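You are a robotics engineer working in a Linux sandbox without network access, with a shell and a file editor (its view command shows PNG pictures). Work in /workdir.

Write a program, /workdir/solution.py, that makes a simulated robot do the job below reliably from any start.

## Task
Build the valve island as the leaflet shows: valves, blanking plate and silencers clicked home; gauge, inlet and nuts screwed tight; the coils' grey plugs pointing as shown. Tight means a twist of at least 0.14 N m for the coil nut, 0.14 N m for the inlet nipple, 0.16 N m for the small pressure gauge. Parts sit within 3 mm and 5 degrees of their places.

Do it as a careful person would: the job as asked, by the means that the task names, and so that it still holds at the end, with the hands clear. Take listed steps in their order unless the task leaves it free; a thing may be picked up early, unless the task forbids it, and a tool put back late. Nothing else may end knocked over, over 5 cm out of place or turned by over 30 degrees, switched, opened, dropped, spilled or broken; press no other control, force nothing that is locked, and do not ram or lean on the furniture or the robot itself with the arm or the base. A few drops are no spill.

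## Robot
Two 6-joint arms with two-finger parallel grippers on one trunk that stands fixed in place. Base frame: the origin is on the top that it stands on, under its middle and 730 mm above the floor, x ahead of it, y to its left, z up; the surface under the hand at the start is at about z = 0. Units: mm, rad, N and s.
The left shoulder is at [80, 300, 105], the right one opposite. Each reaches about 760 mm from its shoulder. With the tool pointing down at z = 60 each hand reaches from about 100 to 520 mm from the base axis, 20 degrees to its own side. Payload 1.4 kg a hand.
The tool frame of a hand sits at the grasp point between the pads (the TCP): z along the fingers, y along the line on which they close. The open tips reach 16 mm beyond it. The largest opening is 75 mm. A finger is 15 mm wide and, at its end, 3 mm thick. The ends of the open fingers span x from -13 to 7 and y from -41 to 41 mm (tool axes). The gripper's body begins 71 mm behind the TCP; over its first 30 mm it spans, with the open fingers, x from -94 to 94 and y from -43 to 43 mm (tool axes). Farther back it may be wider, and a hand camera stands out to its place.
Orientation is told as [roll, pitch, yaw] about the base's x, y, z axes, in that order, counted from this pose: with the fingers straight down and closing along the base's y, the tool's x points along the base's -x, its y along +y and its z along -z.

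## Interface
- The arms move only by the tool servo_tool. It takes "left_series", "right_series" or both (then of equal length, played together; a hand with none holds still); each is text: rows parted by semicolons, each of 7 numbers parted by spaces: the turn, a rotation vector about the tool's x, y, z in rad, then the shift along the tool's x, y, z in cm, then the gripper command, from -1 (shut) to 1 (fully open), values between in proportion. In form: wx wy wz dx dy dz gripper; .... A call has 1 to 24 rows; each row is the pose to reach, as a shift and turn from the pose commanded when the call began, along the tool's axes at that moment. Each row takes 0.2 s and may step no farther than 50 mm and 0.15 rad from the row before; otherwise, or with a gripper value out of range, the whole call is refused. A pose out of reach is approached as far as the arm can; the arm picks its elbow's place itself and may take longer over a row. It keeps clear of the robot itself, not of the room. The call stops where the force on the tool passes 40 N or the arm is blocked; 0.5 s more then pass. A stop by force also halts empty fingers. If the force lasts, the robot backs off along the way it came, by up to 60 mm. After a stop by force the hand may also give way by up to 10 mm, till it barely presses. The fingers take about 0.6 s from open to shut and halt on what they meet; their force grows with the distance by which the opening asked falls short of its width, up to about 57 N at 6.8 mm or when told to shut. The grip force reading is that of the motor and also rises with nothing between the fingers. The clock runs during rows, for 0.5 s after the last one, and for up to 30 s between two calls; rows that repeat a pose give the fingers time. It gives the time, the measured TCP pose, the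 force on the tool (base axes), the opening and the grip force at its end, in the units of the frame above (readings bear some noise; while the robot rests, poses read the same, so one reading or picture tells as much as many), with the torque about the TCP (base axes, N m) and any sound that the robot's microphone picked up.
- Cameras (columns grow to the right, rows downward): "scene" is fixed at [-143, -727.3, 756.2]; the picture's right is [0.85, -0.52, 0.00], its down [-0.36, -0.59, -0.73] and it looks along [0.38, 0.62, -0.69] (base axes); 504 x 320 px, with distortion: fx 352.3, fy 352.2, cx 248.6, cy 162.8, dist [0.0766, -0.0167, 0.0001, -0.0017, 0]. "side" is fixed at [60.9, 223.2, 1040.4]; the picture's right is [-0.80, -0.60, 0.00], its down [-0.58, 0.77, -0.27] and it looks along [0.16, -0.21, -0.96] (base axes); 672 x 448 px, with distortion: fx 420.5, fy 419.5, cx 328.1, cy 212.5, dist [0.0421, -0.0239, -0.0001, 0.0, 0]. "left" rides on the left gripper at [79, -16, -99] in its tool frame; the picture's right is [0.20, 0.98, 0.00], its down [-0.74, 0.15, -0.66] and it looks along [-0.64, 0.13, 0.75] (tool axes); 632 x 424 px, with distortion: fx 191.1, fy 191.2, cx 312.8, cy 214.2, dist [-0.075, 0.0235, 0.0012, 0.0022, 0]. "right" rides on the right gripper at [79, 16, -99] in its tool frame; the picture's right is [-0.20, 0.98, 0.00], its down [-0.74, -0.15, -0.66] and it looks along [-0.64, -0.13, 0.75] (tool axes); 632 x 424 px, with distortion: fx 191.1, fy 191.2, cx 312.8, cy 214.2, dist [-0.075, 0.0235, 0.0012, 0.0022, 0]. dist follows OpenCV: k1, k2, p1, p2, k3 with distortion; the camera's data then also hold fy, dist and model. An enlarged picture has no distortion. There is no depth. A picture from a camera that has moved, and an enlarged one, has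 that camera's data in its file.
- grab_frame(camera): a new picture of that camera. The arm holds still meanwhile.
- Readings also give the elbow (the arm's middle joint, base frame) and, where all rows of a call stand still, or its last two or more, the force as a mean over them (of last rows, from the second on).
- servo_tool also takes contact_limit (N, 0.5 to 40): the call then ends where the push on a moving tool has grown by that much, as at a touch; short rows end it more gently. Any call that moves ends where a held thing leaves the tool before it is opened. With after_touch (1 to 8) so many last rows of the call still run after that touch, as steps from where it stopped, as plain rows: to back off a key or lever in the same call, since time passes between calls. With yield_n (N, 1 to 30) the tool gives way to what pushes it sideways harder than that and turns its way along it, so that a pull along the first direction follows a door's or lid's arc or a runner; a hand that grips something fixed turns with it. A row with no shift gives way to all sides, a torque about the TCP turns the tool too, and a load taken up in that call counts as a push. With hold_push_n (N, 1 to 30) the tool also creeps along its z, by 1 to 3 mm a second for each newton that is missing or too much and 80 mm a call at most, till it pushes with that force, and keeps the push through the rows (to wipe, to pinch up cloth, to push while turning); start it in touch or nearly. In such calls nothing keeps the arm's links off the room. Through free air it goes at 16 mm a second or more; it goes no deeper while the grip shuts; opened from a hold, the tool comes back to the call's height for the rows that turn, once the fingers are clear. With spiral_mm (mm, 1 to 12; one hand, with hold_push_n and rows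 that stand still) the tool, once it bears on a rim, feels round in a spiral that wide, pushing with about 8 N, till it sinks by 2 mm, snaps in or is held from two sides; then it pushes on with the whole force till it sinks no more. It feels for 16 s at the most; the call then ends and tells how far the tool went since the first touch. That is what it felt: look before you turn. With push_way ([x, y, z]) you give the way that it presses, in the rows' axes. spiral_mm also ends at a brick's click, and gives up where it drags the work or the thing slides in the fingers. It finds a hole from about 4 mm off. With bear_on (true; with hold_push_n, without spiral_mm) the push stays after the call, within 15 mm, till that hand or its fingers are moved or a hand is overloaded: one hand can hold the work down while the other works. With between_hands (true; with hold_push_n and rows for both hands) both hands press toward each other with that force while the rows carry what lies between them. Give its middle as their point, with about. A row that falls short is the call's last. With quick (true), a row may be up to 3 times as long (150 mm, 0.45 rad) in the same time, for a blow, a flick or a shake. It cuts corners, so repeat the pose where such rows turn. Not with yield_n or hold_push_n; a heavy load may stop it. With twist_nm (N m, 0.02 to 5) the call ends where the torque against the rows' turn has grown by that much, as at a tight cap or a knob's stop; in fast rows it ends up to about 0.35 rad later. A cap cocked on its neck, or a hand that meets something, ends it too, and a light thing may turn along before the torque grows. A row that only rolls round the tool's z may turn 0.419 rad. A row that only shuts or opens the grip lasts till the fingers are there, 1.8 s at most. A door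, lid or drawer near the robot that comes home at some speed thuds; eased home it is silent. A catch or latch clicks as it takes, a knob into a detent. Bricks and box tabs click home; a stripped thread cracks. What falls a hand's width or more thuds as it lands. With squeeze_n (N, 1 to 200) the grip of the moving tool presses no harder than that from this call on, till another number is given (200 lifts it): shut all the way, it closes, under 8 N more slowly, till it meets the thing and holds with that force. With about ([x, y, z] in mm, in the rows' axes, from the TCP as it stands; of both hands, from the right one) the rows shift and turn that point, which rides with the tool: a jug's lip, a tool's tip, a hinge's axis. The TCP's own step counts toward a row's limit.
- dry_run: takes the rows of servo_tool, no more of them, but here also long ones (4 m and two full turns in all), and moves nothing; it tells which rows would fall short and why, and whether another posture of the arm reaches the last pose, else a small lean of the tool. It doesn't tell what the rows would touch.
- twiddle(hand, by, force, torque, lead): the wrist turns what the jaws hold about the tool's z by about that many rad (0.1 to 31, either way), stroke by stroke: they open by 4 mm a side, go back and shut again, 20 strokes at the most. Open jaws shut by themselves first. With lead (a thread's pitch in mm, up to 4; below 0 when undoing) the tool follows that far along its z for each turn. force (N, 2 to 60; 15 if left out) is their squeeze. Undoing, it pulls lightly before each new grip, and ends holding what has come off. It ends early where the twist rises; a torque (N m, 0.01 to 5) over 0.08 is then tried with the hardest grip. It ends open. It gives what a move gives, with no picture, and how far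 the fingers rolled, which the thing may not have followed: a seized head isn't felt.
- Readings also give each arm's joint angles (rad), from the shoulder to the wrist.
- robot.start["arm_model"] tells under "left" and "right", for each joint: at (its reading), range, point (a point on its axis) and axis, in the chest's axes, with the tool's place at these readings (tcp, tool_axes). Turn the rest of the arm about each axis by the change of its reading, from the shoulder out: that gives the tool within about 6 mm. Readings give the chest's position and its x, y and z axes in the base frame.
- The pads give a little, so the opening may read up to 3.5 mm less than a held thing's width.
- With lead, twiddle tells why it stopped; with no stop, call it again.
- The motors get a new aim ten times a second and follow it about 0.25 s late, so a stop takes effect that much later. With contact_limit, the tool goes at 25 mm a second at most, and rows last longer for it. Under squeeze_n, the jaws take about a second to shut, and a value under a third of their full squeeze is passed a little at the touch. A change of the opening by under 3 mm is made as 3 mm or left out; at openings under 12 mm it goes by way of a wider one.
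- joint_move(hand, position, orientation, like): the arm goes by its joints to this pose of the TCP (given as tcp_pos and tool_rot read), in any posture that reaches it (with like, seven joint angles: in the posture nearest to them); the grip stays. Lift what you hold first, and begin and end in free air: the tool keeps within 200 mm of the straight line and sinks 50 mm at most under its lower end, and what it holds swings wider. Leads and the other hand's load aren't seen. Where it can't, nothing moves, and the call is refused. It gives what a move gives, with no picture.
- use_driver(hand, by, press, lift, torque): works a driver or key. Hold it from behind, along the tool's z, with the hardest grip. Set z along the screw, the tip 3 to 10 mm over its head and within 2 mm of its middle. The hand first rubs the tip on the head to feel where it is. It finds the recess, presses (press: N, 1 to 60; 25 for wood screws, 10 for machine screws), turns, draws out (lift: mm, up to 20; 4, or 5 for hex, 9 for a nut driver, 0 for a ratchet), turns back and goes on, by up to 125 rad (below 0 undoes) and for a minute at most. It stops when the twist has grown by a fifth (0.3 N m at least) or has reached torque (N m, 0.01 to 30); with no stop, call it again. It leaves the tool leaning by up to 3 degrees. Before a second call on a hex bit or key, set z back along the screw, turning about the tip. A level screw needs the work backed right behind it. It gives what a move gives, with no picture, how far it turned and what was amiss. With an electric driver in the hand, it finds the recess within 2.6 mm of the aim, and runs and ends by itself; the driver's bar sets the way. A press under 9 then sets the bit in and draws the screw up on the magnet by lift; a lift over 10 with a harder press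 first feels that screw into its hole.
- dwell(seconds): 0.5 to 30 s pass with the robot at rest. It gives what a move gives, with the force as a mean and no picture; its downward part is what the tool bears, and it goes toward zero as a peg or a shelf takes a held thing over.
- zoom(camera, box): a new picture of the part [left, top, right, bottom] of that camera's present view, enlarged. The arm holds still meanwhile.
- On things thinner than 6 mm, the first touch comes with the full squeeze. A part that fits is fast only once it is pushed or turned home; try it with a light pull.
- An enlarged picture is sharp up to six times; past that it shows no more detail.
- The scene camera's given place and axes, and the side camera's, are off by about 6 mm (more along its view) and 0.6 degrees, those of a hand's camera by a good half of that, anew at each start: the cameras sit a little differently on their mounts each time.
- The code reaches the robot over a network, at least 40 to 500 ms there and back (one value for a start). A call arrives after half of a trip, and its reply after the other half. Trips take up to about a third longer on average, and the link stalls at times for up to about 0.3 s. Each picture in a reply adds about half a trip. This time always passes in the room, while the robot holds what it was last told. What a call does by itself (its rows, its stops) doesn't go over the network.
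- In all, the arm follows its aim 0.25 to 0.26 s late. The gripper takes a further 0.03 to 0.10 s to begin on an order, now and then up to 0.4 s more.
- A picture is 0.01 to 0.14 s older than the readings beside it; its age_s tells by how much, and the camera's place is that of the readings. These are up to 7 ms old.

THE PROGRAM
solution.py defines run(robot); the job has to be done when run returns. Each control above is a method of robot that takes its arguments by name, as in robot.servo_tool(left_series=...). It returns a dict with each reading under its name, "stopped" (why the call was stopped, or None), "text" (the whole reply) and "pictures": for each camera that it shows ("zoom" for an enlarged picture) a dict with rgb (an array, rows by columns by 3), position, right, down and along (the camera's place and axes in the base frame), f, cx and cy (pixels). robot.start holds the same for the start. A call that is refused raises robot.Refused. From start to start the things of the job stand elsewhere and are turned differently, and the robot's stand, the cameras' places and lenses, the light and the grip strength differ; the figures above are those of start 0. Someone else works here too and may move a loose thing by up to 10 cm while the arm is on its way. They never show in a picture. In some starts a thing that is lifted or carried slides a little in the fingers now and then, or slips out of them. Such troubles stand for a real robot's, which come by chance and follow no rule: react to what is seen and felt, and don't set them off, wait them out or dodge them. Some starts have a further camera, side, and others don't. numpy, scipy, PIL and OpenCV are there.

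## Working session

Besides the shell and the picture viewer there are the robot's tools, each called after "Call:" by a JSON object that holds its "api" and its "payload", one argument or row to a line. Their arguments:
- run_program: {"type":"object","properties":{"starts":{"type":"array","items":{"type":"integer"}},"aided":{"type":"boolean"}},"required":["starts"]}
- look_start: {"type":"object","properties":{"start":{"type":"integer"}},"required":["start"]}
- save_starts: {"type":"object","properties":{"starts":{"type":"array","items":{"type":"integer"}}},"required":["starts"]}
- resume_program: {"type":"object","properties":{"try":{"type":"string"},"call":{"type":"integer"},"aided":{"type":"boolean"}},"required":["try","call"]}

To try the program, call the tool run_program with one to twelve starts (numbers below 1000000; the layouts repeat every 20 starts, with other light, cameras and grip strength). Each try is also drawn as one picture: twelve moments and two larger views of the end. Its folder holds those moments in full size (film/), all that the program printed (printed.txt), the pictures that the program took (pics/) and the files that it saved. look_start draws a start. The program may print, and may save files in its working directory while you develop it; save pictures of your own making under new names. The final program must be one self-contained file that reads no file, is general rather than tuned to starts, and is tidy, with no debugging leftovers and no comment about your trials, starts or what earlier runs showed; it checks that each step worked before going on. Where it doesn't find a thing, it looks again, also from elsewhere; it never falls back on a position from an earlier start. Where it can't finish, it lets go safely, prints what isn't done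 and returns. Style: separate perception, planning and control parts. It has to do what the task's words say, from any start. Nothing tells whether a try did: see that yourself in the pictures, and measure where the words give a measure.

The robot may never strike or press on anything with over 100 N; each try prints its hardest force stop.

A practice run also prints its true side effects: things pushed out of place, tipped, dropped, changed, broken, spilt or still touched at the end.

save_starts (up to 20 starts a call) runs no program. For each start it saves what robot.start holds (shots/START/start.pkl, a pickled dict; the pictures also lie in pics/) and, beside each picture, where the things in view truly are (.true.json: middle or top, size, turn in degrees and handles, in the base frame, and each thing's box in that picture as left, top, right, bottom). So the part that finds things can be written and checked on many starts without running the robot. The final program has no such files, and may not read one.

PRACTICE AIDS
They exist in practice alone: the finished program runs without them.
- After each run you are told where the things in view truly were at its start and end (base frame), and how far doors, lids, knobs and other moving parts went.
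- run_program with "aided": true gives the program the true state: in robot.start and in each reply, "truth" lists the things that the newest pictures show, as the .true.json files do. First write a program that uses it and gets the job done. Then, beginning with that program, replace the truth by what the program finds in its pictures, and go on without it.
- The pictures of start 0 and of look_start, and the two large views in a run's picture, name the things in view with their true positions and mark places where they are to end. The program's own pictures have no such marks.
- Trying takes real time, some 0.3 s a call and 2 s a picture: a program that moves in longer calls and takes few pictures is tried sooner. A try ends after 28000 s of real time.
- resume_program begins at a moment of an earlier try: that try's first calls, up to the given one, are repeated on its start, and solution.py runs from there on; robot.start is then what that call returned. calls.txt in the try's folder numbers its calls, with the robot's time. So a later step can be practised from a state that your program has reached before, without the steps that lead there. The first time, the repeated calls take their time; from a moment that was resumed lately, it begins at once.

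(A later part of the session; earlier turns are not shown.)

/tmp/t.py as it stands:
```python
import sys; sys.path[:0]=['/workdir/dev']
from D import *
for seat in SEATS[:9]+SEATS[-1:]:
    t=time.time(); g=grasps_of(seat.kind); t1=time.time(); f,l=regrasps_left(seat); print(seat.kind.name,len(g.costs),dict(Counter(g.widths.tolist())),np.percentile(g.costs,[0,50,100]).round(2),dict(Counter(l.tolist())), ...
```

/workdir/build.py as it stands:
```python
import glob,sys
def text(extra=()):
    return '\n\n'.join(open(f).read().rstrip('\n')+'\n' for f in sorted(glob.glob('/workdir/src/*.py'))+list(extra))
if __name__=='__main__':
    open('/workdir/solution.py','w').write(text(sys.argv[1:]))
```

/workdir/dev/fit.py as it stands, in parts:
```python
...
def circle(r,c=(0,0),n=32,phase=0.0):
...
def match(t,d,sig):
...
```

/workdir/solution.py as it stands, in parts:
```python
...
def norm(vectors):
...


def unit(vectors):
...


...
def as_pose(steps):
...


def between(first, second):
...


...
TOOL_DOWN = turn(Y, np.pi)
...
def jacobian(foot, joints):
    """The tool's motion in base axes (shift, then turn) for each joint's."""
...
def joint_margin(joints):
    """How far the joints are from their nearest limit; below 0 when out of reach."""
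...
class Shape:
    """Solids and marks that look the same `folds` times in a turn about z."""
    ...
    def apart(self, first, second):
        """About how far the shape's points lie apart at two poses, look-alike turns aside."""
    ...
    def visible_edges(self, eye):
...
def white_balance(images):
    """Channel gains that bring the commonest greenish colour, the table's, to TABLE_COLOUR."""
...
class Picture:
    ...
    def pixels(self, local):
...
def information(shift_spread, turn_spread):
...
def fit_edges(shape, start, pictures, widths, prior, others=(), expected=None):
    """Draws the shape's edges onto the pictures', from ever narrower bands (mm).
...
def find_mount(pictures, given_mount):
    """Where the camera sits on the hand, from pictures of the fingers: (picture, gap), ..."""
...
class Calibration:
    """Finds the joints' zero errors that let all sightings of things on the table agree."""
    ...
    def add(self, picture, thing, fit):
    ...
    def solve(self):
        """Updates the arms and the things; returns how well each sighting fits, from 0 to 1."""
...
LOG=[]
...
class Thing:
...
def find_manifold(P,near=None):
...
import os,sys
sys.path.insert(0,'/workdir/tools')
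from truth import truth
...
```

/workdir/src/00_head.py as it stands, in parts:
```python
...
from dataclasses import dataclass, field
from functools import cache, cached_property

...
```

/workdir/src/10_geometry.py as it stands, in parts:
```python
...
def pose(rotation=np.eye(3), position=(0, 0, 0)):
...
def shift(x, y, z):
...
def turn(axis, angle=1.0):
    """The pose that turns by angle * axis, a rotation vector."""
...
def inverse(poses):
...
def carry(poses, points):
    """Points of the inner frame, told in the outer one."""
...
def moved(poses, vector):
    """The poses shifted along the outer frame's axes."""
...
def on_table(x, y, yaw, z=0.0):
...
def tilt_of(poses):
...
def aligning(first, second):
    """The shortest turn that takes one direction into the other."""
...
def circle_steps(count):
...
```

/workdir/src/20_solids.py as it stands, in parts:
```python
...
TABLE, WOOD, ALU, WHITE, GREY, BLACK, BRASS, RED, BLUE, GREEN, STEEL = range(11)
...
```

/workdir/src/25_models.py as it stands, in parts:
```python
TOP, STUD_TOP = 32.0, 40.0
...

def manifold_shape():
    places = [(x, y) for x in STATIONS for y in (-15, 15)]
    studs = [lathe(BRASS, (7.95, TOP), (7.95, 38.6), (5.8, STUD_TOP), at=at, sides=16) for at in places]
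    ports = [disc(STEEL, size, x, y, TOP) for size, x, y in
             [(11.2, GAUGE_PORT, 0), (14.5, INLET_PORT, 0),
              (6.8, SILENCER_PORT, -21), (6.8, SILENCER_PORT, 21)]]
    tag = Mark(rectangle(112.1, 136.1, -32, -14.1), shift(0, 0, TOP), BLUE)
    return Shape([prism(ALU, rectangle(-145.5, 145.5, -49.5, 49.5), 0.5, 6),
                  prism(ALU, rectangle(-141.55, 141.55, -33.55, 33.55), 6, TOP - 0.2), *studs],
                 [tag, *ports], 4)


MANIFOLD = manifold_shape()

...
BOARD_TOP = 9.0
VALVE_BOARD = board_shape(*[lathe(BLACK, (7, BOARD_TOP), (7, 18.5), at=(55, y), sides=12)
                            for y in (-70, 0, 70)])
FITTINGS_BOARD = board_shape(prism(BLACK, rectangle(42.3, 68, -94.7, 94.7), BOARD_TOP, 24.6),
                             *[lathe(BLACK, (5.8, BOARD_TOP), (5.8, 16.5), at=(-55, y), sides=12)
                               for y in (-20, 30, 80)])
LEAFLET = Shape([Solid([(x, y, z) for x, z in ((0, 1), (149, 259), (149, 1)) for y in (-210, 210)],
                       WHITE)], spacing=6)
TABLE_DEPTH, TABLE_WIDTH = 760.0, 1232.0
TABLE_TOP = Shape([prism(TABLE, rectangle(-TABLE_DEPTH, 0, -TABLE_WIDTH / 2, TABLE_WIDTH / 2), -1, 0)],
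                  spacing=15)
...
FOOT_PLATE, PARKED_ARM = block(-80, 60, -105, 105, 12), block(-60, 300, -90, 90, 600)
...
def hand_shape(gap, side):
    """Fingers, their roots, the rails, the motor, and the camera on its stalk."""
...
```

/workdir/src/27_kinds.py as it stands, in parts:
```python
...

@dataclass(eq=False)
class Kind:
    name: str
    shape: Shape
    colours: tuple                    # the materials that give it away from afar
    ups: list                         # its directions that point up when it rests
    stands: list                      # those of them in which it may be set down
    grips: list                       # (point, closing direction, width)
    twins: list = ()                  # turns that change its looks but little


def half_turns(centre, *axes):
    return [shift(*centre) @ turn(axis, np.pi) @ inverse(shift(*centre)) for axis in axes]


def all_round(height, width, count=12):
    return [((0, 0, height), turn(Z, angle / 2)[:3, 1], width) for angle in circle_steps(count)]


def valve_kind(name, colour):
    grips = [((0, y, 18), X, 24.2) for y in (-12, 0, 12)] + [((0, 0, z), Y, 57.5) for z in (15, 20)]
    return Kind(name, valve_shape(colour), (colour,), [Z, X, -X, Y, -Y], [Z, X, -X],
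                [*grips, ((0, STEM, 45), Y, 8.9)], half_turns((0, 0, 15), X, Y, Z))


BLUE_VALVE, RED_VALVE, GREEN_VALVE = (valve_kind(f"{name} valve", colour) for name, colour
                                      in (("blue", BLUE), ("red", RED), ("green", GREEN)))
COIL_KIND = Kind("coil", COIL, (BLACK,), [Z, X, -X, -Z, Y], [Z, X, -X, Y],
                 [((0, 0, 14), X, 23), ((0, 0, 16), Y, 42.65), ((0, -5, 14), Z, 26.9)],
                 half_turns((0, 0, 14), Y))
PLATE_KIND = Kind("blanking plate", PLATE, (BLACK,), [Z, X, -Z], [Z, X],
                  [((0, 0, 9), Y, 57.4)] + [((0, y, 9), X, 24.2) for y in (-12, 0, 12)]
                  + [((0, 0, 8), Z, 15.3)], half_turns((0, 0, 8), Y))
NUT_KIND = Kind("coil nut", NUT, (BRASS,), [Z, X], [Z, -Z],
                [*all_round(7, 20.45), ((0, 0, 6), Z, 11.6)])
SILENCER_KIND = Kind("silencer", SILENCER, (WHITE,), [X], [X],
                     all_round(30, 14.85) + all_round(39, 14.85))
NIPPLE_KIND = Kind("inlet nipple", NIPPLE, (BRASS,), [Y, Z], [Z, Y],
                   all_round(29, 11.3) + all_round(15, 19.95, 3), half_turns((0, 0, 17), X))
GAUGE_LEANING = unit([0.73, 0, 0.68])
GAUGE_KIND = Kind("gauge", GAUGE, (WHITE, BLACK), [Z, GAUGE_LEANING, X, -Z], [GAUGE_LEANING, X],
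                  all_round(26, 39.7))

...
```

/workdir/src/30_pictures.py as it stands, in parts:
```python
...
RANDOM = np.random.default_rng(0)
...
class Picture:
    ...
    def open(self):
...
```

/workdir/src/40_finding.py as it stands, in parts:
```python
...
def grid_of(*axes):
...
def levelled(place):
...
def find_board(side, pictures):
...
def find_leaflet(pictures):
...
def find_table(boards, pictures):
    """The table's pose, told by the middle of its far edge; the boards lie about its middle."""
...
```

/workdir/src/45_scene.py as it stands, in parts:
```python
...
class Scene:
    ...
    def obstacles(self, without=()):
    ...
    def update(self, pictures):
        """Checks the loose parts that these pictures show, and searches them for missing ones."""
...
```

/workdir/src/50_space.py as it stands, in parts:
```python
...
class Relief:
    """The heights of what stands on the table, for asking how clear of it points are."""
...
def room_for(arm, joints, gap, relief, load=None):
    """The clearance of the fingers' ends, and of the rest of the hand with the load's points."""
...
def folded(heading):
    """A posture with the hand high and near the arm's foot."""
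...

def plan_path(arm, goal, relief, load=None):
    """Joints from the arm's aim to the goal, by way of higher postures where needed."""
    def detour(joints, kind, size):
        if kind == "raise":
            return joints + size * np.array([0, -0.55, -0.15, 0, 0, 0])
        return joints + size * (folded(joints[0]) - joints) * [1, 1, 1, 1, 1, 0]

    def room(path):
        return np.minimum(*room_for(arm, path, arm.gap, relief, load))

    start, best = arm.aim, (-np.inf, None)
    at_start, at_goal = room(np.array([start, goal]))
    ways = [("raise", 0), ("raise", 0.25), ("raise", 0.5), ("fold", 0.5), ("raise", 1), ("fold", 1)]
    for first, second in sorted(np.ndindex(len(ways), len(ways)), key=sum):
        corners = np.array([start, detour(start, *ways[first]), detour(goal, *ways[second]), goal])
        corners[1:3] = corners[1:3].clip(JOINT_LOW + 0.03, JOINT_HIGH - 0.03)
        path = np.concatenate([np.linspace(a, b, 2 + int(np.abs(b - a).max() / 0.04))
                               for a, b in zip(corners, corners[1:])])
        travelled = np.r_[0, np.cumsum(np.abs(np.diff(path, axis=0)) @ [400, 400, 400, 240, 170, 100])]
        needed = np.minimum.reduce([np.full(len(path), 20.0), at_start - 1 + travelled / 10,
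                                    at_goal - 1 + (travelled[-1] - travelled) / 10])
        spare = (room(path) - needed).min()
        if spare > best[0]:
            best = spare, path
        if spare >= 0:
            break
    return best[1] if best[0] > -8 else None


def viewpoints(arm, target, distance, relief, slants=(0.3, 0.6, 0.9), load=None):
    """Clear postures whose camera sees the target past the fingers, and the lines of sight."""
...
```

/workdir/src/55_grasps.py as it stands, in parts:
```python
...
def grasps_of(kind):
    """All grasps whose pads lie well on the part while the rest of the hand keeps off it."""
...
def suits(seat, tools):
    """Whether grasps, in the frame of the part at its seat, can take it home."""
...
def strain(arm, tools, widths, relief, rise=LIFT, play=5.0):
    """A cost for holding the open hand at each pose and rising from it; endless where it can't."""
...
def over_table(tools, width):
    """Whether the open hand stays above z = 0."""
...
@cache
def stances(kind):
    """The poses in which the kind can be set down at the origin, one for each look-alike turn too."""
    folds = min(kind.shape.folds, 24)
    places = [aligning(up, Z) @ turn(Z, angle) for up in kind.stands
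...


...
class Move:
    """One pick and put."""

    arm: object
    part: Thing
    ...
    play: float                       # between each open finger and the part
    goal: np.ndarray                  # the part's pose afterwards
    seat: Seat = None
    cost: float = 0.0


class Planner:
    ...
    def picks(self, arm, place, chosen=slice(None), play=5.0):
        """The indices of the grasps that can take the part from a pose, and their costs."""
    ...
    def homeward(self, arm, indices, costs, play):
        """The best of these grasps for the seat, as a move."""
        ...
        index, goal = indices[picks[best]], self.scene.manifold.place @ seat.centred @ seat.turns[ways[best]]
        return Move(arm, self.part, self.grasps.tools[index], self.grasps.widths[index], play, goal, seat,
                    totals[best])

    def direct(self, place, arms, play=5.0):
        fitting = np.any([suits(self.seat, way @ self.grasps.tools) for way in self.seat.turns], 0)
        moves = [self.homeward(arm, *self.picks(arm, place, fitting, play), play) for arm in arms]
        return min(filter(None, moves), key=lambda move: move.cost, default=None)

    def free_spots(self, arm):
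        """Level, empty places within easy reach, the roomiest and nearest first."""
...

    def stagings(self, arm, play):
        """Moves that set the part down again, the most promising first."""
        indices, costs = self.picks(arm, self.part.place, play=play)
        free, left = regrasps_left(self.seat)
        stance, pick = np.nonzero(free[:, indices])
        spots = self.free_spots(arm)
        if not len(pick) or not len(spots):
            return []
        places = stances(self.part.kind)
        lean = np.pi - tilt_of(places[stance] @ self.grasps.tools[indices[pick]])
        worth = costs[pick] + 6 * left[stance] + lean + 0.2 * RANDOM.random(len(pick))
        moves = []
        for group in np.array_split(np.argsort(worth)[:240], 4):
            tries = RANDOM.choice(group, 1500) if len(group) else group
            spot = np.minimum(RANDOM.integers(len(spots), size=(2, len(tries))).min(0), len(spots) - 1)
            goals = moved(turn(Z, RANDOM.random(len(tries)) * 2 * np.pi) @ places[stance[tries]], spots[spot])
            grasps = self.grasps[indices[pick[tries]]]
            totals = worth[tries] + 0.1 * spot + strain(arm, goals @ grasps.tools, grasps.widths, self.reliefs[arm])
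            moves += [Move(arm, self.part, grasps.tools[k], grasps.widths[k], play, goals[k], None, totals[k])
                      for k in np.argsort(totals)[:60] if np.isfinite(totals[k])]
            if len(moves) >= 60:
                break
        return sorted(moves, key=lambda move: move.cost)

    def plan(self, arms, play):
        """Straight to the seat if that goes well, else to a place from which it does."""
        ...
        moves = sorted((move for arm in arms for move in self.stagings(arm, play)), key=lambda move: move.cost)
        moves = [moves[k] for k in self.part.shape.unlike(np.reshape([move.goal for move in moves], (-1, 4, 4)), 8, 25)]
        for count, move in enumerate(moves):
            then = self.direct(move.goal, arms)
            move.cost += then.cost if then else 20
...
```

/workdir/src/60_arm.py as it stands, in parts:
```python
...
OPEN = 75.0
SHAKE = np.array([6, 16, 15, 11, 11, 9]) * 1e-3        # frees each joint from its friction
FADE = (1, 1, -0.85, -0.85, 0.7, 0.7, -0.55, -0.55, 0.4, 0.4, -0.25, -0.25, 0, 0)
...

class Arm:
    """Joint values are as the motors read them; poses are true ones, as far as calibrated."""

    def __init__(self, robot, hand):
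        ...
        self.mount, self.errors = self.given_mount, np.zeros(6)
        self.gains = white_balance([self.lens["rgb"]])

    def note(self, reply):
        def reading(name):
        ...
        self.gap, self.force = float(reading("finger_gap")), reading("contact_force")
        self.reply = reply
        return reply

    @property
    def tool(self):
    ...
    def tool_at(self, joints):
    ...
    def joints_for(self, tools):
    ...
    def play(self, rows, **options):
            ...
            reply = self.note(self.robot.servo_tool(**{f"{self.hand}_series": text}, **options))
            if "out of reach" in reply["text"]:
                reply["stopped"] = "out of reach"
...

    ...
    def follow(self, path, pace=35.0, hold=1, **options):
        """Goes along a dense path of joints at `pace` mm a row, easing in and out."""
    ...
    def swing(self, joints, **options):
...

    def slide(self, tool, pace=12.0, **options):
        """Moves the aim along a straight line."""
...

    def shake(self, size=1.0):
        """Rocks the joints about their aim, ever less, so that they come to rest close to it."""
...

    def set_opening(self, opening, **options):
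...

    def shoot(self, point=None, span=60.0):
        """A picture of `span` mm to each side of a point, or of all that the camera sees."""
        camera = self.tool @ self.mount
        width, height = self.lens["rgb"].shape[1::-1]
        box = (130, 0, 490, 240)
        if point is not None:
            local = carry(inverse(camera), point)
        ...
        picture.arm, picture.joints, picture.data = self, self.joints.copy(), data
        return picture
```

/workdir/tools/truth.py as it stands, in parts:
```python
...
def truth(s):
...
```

```bash
cd /workdir && python - <<'E'
s=open('/workdir/src/27_kinds.py').read()
s=s.replace("[((0, 0, 14), X, 23), ((0, 0, 16), Y, 42.65), ((0, -5, 14), Z, 26.9)]","[((0, 0, 14), X, 23), ((0, 0, 19), X, 23), ((0, 7.875, 17), Y, 42.65),\n                  ((0, -5, 14), Z, 26.9)]")
s=s.replace('''[((0, 0, 9), Y, 57.4)] + [((0, y, 9), X, 24.2) for y in (-12, 0, 12)]
                  + [((0, 0, 8), Z, 15.3)]''','''[((0, 0, z), Y, 57.4) for z in (4, 8, 12)] + [((0, y, 9), X, 24.2) for y in (-12, 0, 12)]
                  + [((0, 0, 8), Z, 15.3)]''')
open('/workdir/src/27_kinds.py','w').write(s)
E
python /tmp/t.py | tail -n 4
```

```text
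blanking plate 2016 {57.4: 864, 24.2: 864, 15.3: 288} [0.25 0.47 0.95] {0: 1, 9: 2} 0.1 0.0
green valve 1602 {24.2: 864, 57.5: 576, 8.9: 162} [0.3  0.41 2.88] {0: 1, 1: 2} 0.5 0.0
coil 1152 {23.0: 576, 42.65: 288, 26.9: 288} [0.42 0.52 0.81] {0: 1, 1: 3} 0.2 0.0
coil nut 3744 {20.45: 3456, 11.6: 288} [0.28 0.91 1.12] {0: 2} 0.4 0.0
```

```bash
cd /workdir && python - <<'E'
s=open('/workdir/src/27_kinds.py').read()
s=s.replace("    grips: list                       # (point, closing direction, width)\n","    slack: float                      # the tilt from which it settles into them by itself\n    grips: list                       # (point, closing direction, width)\n")
s=s.replace("[Z, X, -X, Y, -Y], [Z, X, -X],\n","[Z, X, -X, Y, -Y], [Z, X, -X], 0.26,\n")
s=s.replace("[Z, X, -X, Y],\n","[Z, X, -X, Y], 0.26,\n").replace("[Z, X, -Z], [Z, X],\n","[Z, X, -Z], [Z, X], 0.3,\n").replace("[Z, X], [Z, -Z],\n","[Z, X], [Z, -Z], 0.4,\n")
s=s.replace("(WHITE,), [X], [X],\n","(WHITE,), [X], [X], 0.0,\n").replace("[Y, Z], [Z, Y],\n","[Y, Z], [Z, Y], 0.0,\n").replace("[GAUGE_LEANING, X],\n","[GAUGE_LEANING, X], 0.13,\n")
open('/workdir/src/27_kinds.py','w').write(s)
s=open('/workdir/src/55_grasps.py').read()
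a=s.index("@cache\ndef stances"); b=s.index("@dataclass\nclass Move")
s=s[:a]+'''@dataclass
class Stances:
    """The ways to set a kind down at the origin."""

    released: np.ndarray              # its poses as the fingers open, some of them tipped
    settled: np.ndarray               # its poses afterwards
    free: np.ndarray                  # for each: the grasps that keep the hand off the table
    left: np.ndarray                  # for each: the regrasps that are needed after the next pick


def grounded(shape, places):
    return moved(places, -carry(places, shape.corners)[..., 2].min(-1)[..., None] * Z)


@cache
def stances_for(seat):
    kind, grasps = seat.kind, grasps_of(seat.kind)
    rests = np.array([aligning(up, Z) @ turn(Z, angle) for up in kind.stands for angle in
                      (circle_steps(min(kind.shape.folds, 24)) if abs(up[2]) < 0.99 else [0])])
    rests = grounded(kind.shape, rests @ inverse(shift(*kind.shape.centre)))
    released, owner = list(rests), list(range(len(rests)))
    for index, rest in enumerate(rests if kind.slack else []):
        corners = carry(rest, kind.shape.corners)
        soles = corners[corners[:, 2] < 1]
        for way in (X, -X, Y, -Y):
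            edge = pose(position=way * (soles @ way).max())
            tipped = edge @ turn(np.cross(Z, way), [kind.slack / 2, kind.slack]) @ inverse(edge) @ rest
            released += list(grounded(kind.shape, tipped))
            owner += [index] * 2
    free = np.zeros((len(released), len(grasps.widths)), bool)
    for width in np.unique(grasps.widths):
        these = grasps.widths == width
        free[:, these] = [over_table(place @ grasps.tools[these], width) for place in released]
    wanted, left = fitting(seat), np.full(len(rests), 9)
    for count in range(3):
        left[(free[:len(rests)] & wanted).any(1) & (left == 9)] = count
        wanted = free[left[owner] <= count].any(0)
    return Stances(np.array(released), rests[owner], free, left[owner])


@cache
def fitting(seat):
    return np.any([suits(seat, way @ grasps_of(seat.kind).tools) for way in seat.turns], 0)


'''+s[b:]
s=s.replace('''    goal: np.ndarray                  # the part's pose afterwards
    seat: Seat = None
    cost: float = 0.0
''','''    goal: np.ndarray                  # the part's pose as the fingers open
    rest: np.ndarray                  # its pose afterwards
    seat: Seat
    cost: float
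''')
s=s.replace("self.grasps.widths[index], play, goal, seat,\n                    totals[best])","self.grasps.widths[index], play, goal, goal,\n                    seat, totals[best])")
s=s.replace('''        fitting = np.any([suits(self.seat, way @ self.grasps.tools) for way in self.seat.turns], 0)
        moves = [self.homeward(arm, *self.picks(arm, place, fitting, play), play) for arm in arms]''','''        moves = [self.homeward(arm, *self.picks(arm, place, fitting(self.seat), play), play) for arm in arms]''')
a=s.index("    def stagings"); b=s.index("    def plan(")
s=s[:a]+'''    def stagings(self, arm, play):
        """Moves that set the part down again, the most promising first."""
        indices, costs = self.picks(arm, self.part.place, play=play)
        stances, spots = stances_for(self.seat), self.free_spots(arm)
        stance, pick = np.nonzero(stances.free[:, indices])
        if not len(pick) or not len(spots):
            return []
        lean = np.pi - tilt_of(stances.released[stance] @ self.grasps.tools[indices[pick]])
        tipped = tilt_of(stances.released @ inverse(stances.settled))
        worth = costs[pick] + 0.7 * lean + 5 * tipped[stance] + 0.2 * RANDOM.random(len(pick))
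        moves = []
        for left in np.unique(stances.left[stance])[:2]:
            these = np.flatnonzero(stances.left[stance] == left)
            tries = RANDOM.choice(these[np.argsort(worth[these])[:150]], 2000)
            spot = RANDOM.integers(len(spots), size=(2, len(tries))).min(0)
            onto = on_table(*spots[spot, :2].T, RANDOM.random(len(tries)) * 2 * np.pi, spots[spot, 2])
            goals, grasps = onto @ stances.released[stance[tries]], self.grasps[indices[pick[tries]]]
            totals = (worth[tries] + 0.1 * spot + 8 * left
                      + strain(arm, goals @ grasps.tools, grasps.widths, self.reliefs[arm]))
            moves += [Move(arm, self.part, grasps.tools[k], grasps.widths[k], play, goals[k],
                           onto[k] @ stances.settled[stance[tries[k]]], None, totals[k])
                      for k in np.argsort(totals)[:80] if np.isfinite(totals[k])]
        return moves

'''+s[b:]
s=s.replace("np.reshape([move.goal for move in moves]","np.reshape([move.rest for move in moves]").replace("then = self.direct(move.goal, arms)","then = self.direct(move.rest, arms)")
open('/workdir/src/55_grasps.py','w').write(s)
E
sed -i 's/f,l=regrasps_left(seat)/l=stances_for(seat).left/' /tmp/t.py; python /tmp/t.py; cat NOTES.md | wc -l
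```

```text
gauge 3456 {39.7: 3456} [0.46 0.6  0.69] {0: 216, 1: 216} 1.0 0.3
inlet nipple 1878 {11.3: 1014, 19.95: 864} [0.53 1.32 1.95] {0: 1, 1: 6} 1.7 0.0
silencer 6912 {14.85: 6912} [0.67 0.96 1.24] {0: 24} 1.8 0.1
silencer 6912 {14.85: 6912} [0.67 0.96 1.24] {0: 24} 0.0 0.0
blue valve 1602 {24.2: 864, 57.5: 576, 8.9: 162} [0.3  0.41 2.88] {0: 9, 1: 18} 0.4 0.0
red valve 1602 {24.2: 864, 57.5: 576, 8.9: 162} [0.3  0.41 2.88] {0: 9, 1: 18} 0.4 0.0
blanking plate 2016 {57.4: 864, 24.2: 864, 15.3: 288} [0.25 0.47 0.95] {0: 9, 1: 18} 0.1 0.0
green valve 1602 {24.2: 864, 57.5: 576, 8.9: 162} [0.3  0.41 2.88] {0: 9, 1: 18} 0.4 0.0
coil 1152 {23.0: 576, 42.65: 288, 26.9: 288} [0.42 0.52 0.81] {0: 9, 1: 27} 0.2 0.0
coil nut 3744 {20.45: 3456, 11.6: 288} [0.28 0.91 1.12] {0: 18} 0.3 0.0
13
```

```bash
cd /workdir && python - <<'E'
s=open('src/60_arm.py').read()
s=s.replace('''SHAKE = np''','''STIFFNESS = np.array([80, 80, 80, 10, 10, 10]) * 1e3   # of each joint, N mm / rad
FRICTION = np.array([4, 12, 8, 6, 6, 9]) * 1e-3        # by which each joint trails its aim
SHAKE = np''')
s=s.replace('''class Arm:''','''class Setback(Exception):
    """A step went wrong; the job takes it up again from how things stand."""


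class Arm:''')
s=s.replace('''        self.gains = white_balance([self.lens["rgb"]])
''','''        self.gains = white_balance([self.lens["rgb"]])
        self.parking, self.heard = folded(0.2 * self.side), ""
''')
s=s.replace('''        self.reply = reply
        return reply
''','''        self.reply = reply
        return reply
''')
s=s.replace('''            if "out of reach" in reply["text"]:''','''            self.heard += reply["text"]
            if "out of reach" in reply["text"]:''')
a=s.index("    def slide(self"); b=s.index("    def shake(self")
s=s[:a]+'''    def lead_for(self, joints, force=(0, 0, 0), torque=(0, 0, 0), point=None):
        """How far the aim has to lead these joints for a force at a point, and a torque (N mm)."""
        lever = np.zeros(3) if point is None else point - self.tool_at(joints)[:3, 3]
        load = np.r_[force, np.cross(lever, force) + torque]
        return jacobian(self.foot, joints + self.errors).T @ load / STIFFNESS

    def trace(self, tools, pace=12.0, lead=0.0, **options):
        """Goes through tool poses from where the arm is, with each joint led by its friction."""
        path = np.vstack([self.joints, self.joints_for(tools)])
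        path = path[np.isfinite(path).all(1)]
        recent = path[1:] - path[np.maximum(np.arange(1, len(path)) - 4, 0)]
        if len(recent):
            return self.follow(path[1:] + FRICTION * np.tanh(recent / 0.0015) + lead, pace, **options)

    def glide(self, tool, pace=12.0, **options):
        start = self.tool
        return self.trace(start @ as_pose(np.linspace(0, 1, 13)[1:, None] * between(start, tool)), pace, **options)

    def settle(self, tool, within=0.7, point=(0, 0, 0), lead=0.0):
        """Brings a point of the tool close to where it is at that pose."""
        bias = np.zeros(6)
        for _ in range(3):
            if norm(carry(self.tool, point) - carry(tool, point)) < within:
                break
            goal = self.joints_for(tool)
            self.swing(goal + lead + bias, pace=12.0, hold=0)
            self.shake()
            bias += 0.6 * (goal - self.joints)

    def relax(self):
        """Takes the aim back to where the arm is, so that it presses on nothing."""
        return self.swing(self.joints.copy(), pace=10.0)

'''+s[b:]
a=s.index("    def shoot(self")
t=s[a:].replace('point=None, span=60.0):\n        """A picture of `span` mm to each side of a point, or of all that the camera sees."""','point=None, span=60.0, box=None):\n        """A picture of `span` mm to each side of a point, or of a box of the camera\'s view."""')
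t=t.replace("        box = (130, 0, 490, 240)\n        if point is not None:","        if box is None:")
t=t.replace("        return picture","        picture.in_front = [(hand_in_view(round(self.gap, 1)), inverse(self.mount))]\n        return picture")
s=s[:a]+t
open('src/60_arm.py','w').write(s)
s=open('src/25_models.py').read()
s+='''

@lru_cache(20)
def hand_in_view(gap):
    return Shape(hand_shape(gap, 1).solids[:-2], spacing=1000)
'''
open('src/25_models.py','w').write(s)
s=open('src/00_head.py').read()
s=s.replace("import cache, cached_property","import cache, cached_property, lru_cache")
open('src/00_head.py','w').write(s)
s=open('src/50_space.py').read()
s=s.replace('''def plan_path(arm, goal, relief, load=None):''','''def hover_over(arm, tool, relief, least, room, load=None):
    """Joints for a clear pose over the tool's; it leans outward where the arm needs that."""
    across = unit(np.cross(tool[:3, 3] - arm.foot, Z))
    rises, leans = grid_of(least + np.array([0, 10, 20, 35, 50, 70]), [0, 0.08, 0.16, 0.25, 0.4]).reshape(-1, 2).T
    joints = arm.joints_for(pose(position=tool[:3, 3] + rises[:, None] * Z) @ turn(across, leans) @ pose(tool[:3, :3]))
    joints = joints[joint_margin(joints) > 0.02]
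    if len(joints):
        return joints[np.minimum(np.minimum(*room_for(arm, joints, arm.opening, relief, load)), room).argmax()]


def tour(postures, start):
    """The postures' indices in an order that keeps the ways short."""
    left, order = list(range(len(postures))), []
    while left:
        order.append(left.pop(norm(postures[left] - start).argmin()))
        start = postures[order[-1]]
    return order


def spread_out(points, count, first=0):
    """The indices of points that lie far from each other."""
    chosen, distances = [first], norm(points - points[first])
    while len(chosen) < min(count, len(points)):
        chosen.append(distances.argmax())
        distances = np.minimum(distances, norm(points - points[chosen[-1]]))
    return chosen


def plan_path(arm, goal, relief, load=None):''')
open('src/50_space.py','w').write(s)
E
cat > src/62_cell.py <<'E'
# ======================================================================================
# Control: both arms in the scene; looking round
# ======================================================================================

NEAR_BOX, WIDE_BOX = (130, 0, 490, 240), (66, 0, 566, 332)


class Cell:
    def __init__(self, robot):
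        self.arms = [Arm(robot, "left"), Arm(robot, "right")]
        self.scene = Scene(self.arms)

    def other(self, arm):
        return self.arms[arm is self.arms[0]]

    def relief(self, arm, without=()):
        idle = self.other(arm)
        return Relief([*self.scene.obstacles(without), (PARKED_ARM, on_table(*idle.foot[:2], idle.parking[0]))])

    def park(self, arm):
        if norm(arm.aim - arm.parking) > 0.05:
            self.travel(arm, arm.parking, self.relief(arm))

    def go(self, arm, joints, relief, load=None):
        self.park(self.other(arm))
        self.travel(arm, joints, relief, load)

    def travel(self, arm, joints, relief, load=None):
        path = None if joints is None else plan_path(arm, joints, relief, load)
        if path is None:
            raise Setback("there is no free way")
        stopped = arm.follow(path, hold=2)["stopped"]
        if stopped:
            raise Setback(f"the {arm.hand} arm was stopped: {stopped}")

    def photograph(self, arm, postures, targets, span):
        """Yields a picture of each target, from its posture."""
        relief = self.relief(arm)
        for index in tour(np.reshape(postures, (-1, 6)), arm.aim):
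            with suppress(Setback):
                self.go(arm, postures[index], relief)
                yield arm.shoot(targets[index], span)

    def first_look(self, arm, aside):
        """Finds the camera on the hand; then pictures of the middle of the table and of the room."""
        def lookout(heading, out, height, lean, box):
            place = on_table(*arm.foot[:2], -arm.side * heading) @ shift(out, 0, height)
            arm.swing(arm.joints_for(place @ turn(Y, -lean) @ TOOL_DOWN), hold=2)
            return arm.shoot(box=box)

        arm.swing(folded(-0.2 * arm.side), hold=2)
        fingers = []
        for opening in (20, OPEN):
            arm.set_opening(opening)
            fingers.insert(0, (arm.shoot(carry(arm.tool, [0, 0, -8]), 42), arm.gap))
        arm.mount = find_mount(fingers, arm.given_mount)
        pictures = [lookout(0.95 - aside, 215, 200, aside, NEAR_BOX), lookout(0.7, 250, 230, 0.35 + aside, WIDE_BOX),
                    lookout(aside, 230, 230, 0.2, WIDE_BOX)]
        arm.swing(arm.parking)
        arm.gains = white_balance([arm.lens["rgb"], *(picture.rgb for picture in pictures)])
        for picture in pictures:
            picture.gains = arm.gains
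        return pictures

    def find_room(self):
        """Finds the manifold and the furniture, roughly; returns the calibration begun with that."""
        scene = self.scene
        for arm in self.arms:
            arm.swing(arm.parking)
        for aside in (0.0, 0.15, -0.1):
            pictures = [self.first_look(arm, aside) for arm in self.arms]
            fits = [find_manifold(own[0]) for own in pictures]
            best = max(fits, key=lambda fit: fit.share)
            if best.share < 0.55:
                continue
            scene.manifold, calibration = Thing(MANIFOLD, levelled(best.place)), Calibration(self.arms)
            for own, fit in zip(pictures, fits):
                if fit is best or (fit.share > 0.65 and MANIFOLD.apart(fit.place, best.place) < 90):
                    calibration.add(own[0], scene.manifold, fit)
            calibration.solve()
            if self.find_furniture([picture for own in pictures for picture in own[1:]]):
                return calibration, [picture for own in pictures for picture in own[1:]]
        raise Setback("the manifold and the boards are not in sight")

    def find_furniture(self, pictures):
        scene = self.scene
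        for picture in pictures:
            picture.camera = picture.arm.tool_at(picture.joints) @ picture.arm.mount
        boards = [find_board(arm.side, [picture for picture in pictures if picture.arm is arm])
                  for arm in self.arms]
        if all(boards):
            scene.boards, scene.table = boards, find_table(boards, pictures)
            scene.leaflet = find_leaflet(pictures) or scene.leaflet
        return all(boards)

    def calibrate(self, arm, calibration):
        """Looks at the manifold from postures that differ as much as can be."""
        manifold, relief, postures, targets = self.scene.manifold, self.relief(arm), [], []
        for x, distance in grid_of([-60, 60], [200, 270]).reshape(-1, 2):
            target = carry(manifold.place, [x, 0, TOP])
            found, _ = viewpoints(arm, target, distance, relief, (0.2, 0.5, 0.8))
            postures, targets = [*postures, *found], targets + [target] * len(found)
        chosen = spread_out(np.array(postures) * [2, 2, 2, 1.5, 1.5, 1], 10)
        for picture in self.photograph(arm, np.array(postures)[chosen], np.array(targets)[chosen], 90):
            fit = find_manifold(picture, manifold.place)
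            if fit.share > 0.6:
                calibration.add(picture, manifold, fit)
                calibration.solve()

    def survey(self, arm, targets, views=2):
        """Wide pictures of places on the table, each from unlike sides."""
        relief, postures, aims = self.relief(arm), [], []
        for target in targets:
            found, sights = viewpoints(arm, target, 270, relief, (0.25, 0.5, 0.75))
            for bearing in RANDOM.random() * np.pi + circle_steps(views) if len(found) else ():
                wanted = unit(Z + 0.55 * turn(Z, bearing)[:3, 0])
                postures.append(found[(norm(sights - wanted) + 0.05 * np.abs(found[:, 5])).argmin()])
                aims.append(target)
        return list(self.photograph(arm, postures, aims, 125))

    def survey_all(self):
        x, y, _ = np.mean([board.place[:3, 3] for board in self.scene.boards], 0)
        return [picture for arm in self.arms for picture in self.survey(
            arm, grid_of(x + np.array([-85, 95]), y + arm.side * np.array([100, 240, 380, 500]), [10]).reshape(-1, 3))]

    def explore(self):
        """Calibrates both arms and finds everything on the table."""
        scene = self.scene
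        calibration, wide = self.find_room()
        for arm in self.arms:
            self.calibrate(arm, calibration)
        self.find_furniture(wide)
        pictures = self.survey_all()
        for picture, board in product(pictures + wide, scene.boards):
            fit = fit_edges(board.shape, board.place, [picture], (5, 3, 1.5, 0.8), information(8, 0.03))
            if fit.length > 400 and fit.share > 0.55:
                calibration.add(picture, board, fit)
        calibration.solve()
        for picture in pictures:
            picture.camera = picture.arm.tool_at(picture.joints) @ picture.arm.mount
        scene.update(pictures)
        scene.unexplored = []
E
sed -i 's/^from functools import cache, cached_property, lru_cache/from functools import cache, cached_property, lru_cache\nfrom itertools import product/' src/00_head.py
cat > dev/log.py <<'E'
import pickle, time, os, sys
sys.path.insert(0,'/workdir/tools')
import builtins as _b
T0=time.time(); NCALL=[0]; LOG=[]
def print(*a,**k):
    with open('log.txt','a') as f: _b.print(*[str(x).replace('np.float64','').replace('array','') for x in a],**k,file=f)
np.set_printoptions(precision=2,suppress=True,linewidth=190)
class Counted:
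    def __init__(s,r): s._r=r; s.start=r.start; s.Refused=r.Refused
    def __getattr__(s,n):
        def f(**k):
            NCALL[0]+=1; return getattr(s._r,n)(**k)
        return f
_shoot=Arm.shoot
def shoot(self,*a,**k):
    P=_shoot(self,*a,**k); P.n=NCALL[0]
    d=dict(P.data); d['rgb']=cv2.imencode('.jpg',P.rgb[...,::-1],[1,95])[1]
    LOG.append(dict(n=P.n,by=sys._getframe(1).f_code.co_name,hand=self.hand,pic=d,joints=P.joints,gap=self.gap,camera=P.camera,gains=self.gains,mount=self.mount)); return P
Arm.shoot=shoot
def dump(name='pics.pkl'): pickle.dump(LOG,open(name,'wb'))
def kname(t): return t.kind.name if t.kind else {id(MANIFOLD):'MANIFOLD',id(VALVE_BOARD):'VALVE_BOARD',id(FITTINGS_BOARD):'FITTINGS_BOARD',id(LEAFLET):'LEAFLET',id(TABLE_TOP):'TABLE_TOP'}[id(t.shape)]
def save_state(cell,name):
    sc=cell.scene; th=lambda t:t and (kname(t),t.place,t.state,SEATS.index(t.seat) if t.seat else None)
    pickle.dump(dict(n=NCALL[0],arms=[{k:v for k,v in vars(a).items() if k not in('robot',)} for a in cell.arms],boards=[th(b) for b in sc.boards],leaflet=th(sc.leaflet),table=th(sc.table),manifold=th(sc.manifold),parts=[th(p) for p in sc.parts],clutter=sc.clutter),open(name+'.st','wb'))
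    print('[state',name,'call',NCALL[0],'t',round(time.time()-T0),']')
def load_state(robot,f):
    D=pickle.load(open(f,'rb')); cell=Cell.__new__(Cell); cell.arms=[]; NCALL[0]=D['n']
    for d in D['arms']: a=Arm.__new__(Arm); vars(a).update(d); a.robot=robot; cell.arms.append(a)
    sc=cell.scene=Scene(cell.arms); K={k.name:k for k in KINDS}
    th=lambda t:t and (Thing(K[t[0]].shape,t[1],K[t[0]],t[2],None if t[3] is None else SEATS[t[3]]) if t[0] in K else Thing(globals()[t[0]],t[1]))
    sc.boards=[th(b) for b in D['boards']]; sc.leaflet,sc.table,sc.manifold=th(D['leaflet']),th(D['table']),th(D['manifold']); sc.parts=[th(p) for p in D['parts']]; sc.clutter=D['clutter']; sc.unexplored=[]
    return cell
def start_no(): return int(os.getcwd().split('start')[-1].split('_')[0])
def mid(p): return carry(p.place,(p.shape.corners.min(0)+p.shape.corners.max(0))/2)
def check_found(sc):
    from truth import truth
    used=set(); E=[]
    for t in truth(start_no()%20):
        if max(t['size'])>100: continue
        c=[p for p in sc.parts if p.kind.name.split()[-1] in t['name'].split()[-1] and norm(mid(p)-t['centre'])<14]
        if not c: print('   MISS',t['name'],t['centre'],t['tilt']); continue
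        p=c[0]; used.add(id(p)); dt=np.degrees(tilt_of(p.place))-t['tilt']; E.append(mid(p)-t['centre'])
        if p.kind is NUT_KIND: dt=min(abs(dt),abs(180-np.degrees(tilt_of(p.place))-t['tilt']))
        if abs(dt)>8: print('   TILT',t['name'],t['centre'],t['tilt'],round(dt))
    for p in sc.parts:
        if id(p) not in used: print('   FALSE',p.kind.name,mid(p))
    print('   found',len(sc.parts),'err',np.mean(E,0),np.abs(E-np.mean(E,0)).max(0))
def show(tag,P,things):
    im=np.ascontiguousarray(P.rgb[...,::-1])
    for n,(sh,place) in enumerate(things):
        C=inverse(P.camera)@place; Q=carry(C,sh.points[sh.visible_edges(inverse(C)[:3,3])]); Q=Q[Q[:,2]>10]
        for u,v in P.pixels(Q):
            if abs(u)<5000 and abs(v)<5000: cv2.circle(im,(int(round(u*16)),int(round(v*16))),12,((255,0,255),(0,255,255),(255,255,0))[min(n,2)],-1,cv2.LINE_AA,4)
    os.makedirs('s',exist_ok=True); cv2.imwrite('s/%04d_%s.jpg'%(P.n,tag),im)
def said(r):
    import re
    return ' | '.join(l for l in r['text'].split('\n') if not re.match(r'(time_s|left_|right_|chest)',l))[:300]
E
cat > dev/e5.py <<'E'
def run(robot):
    robot=Counted(robot); cell=Cell(robot)
    try:
        cell.explore(); check_found(cell.scene); save_state(cell,'a')
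    finally: dump()
E
python build.py dev/log.py dev/e5.py && python -c "exec(open('solution.py').read())"; git init -q 2>/dev/null; ls -a | head -5
```

```text
.
..
build.py
dev
```

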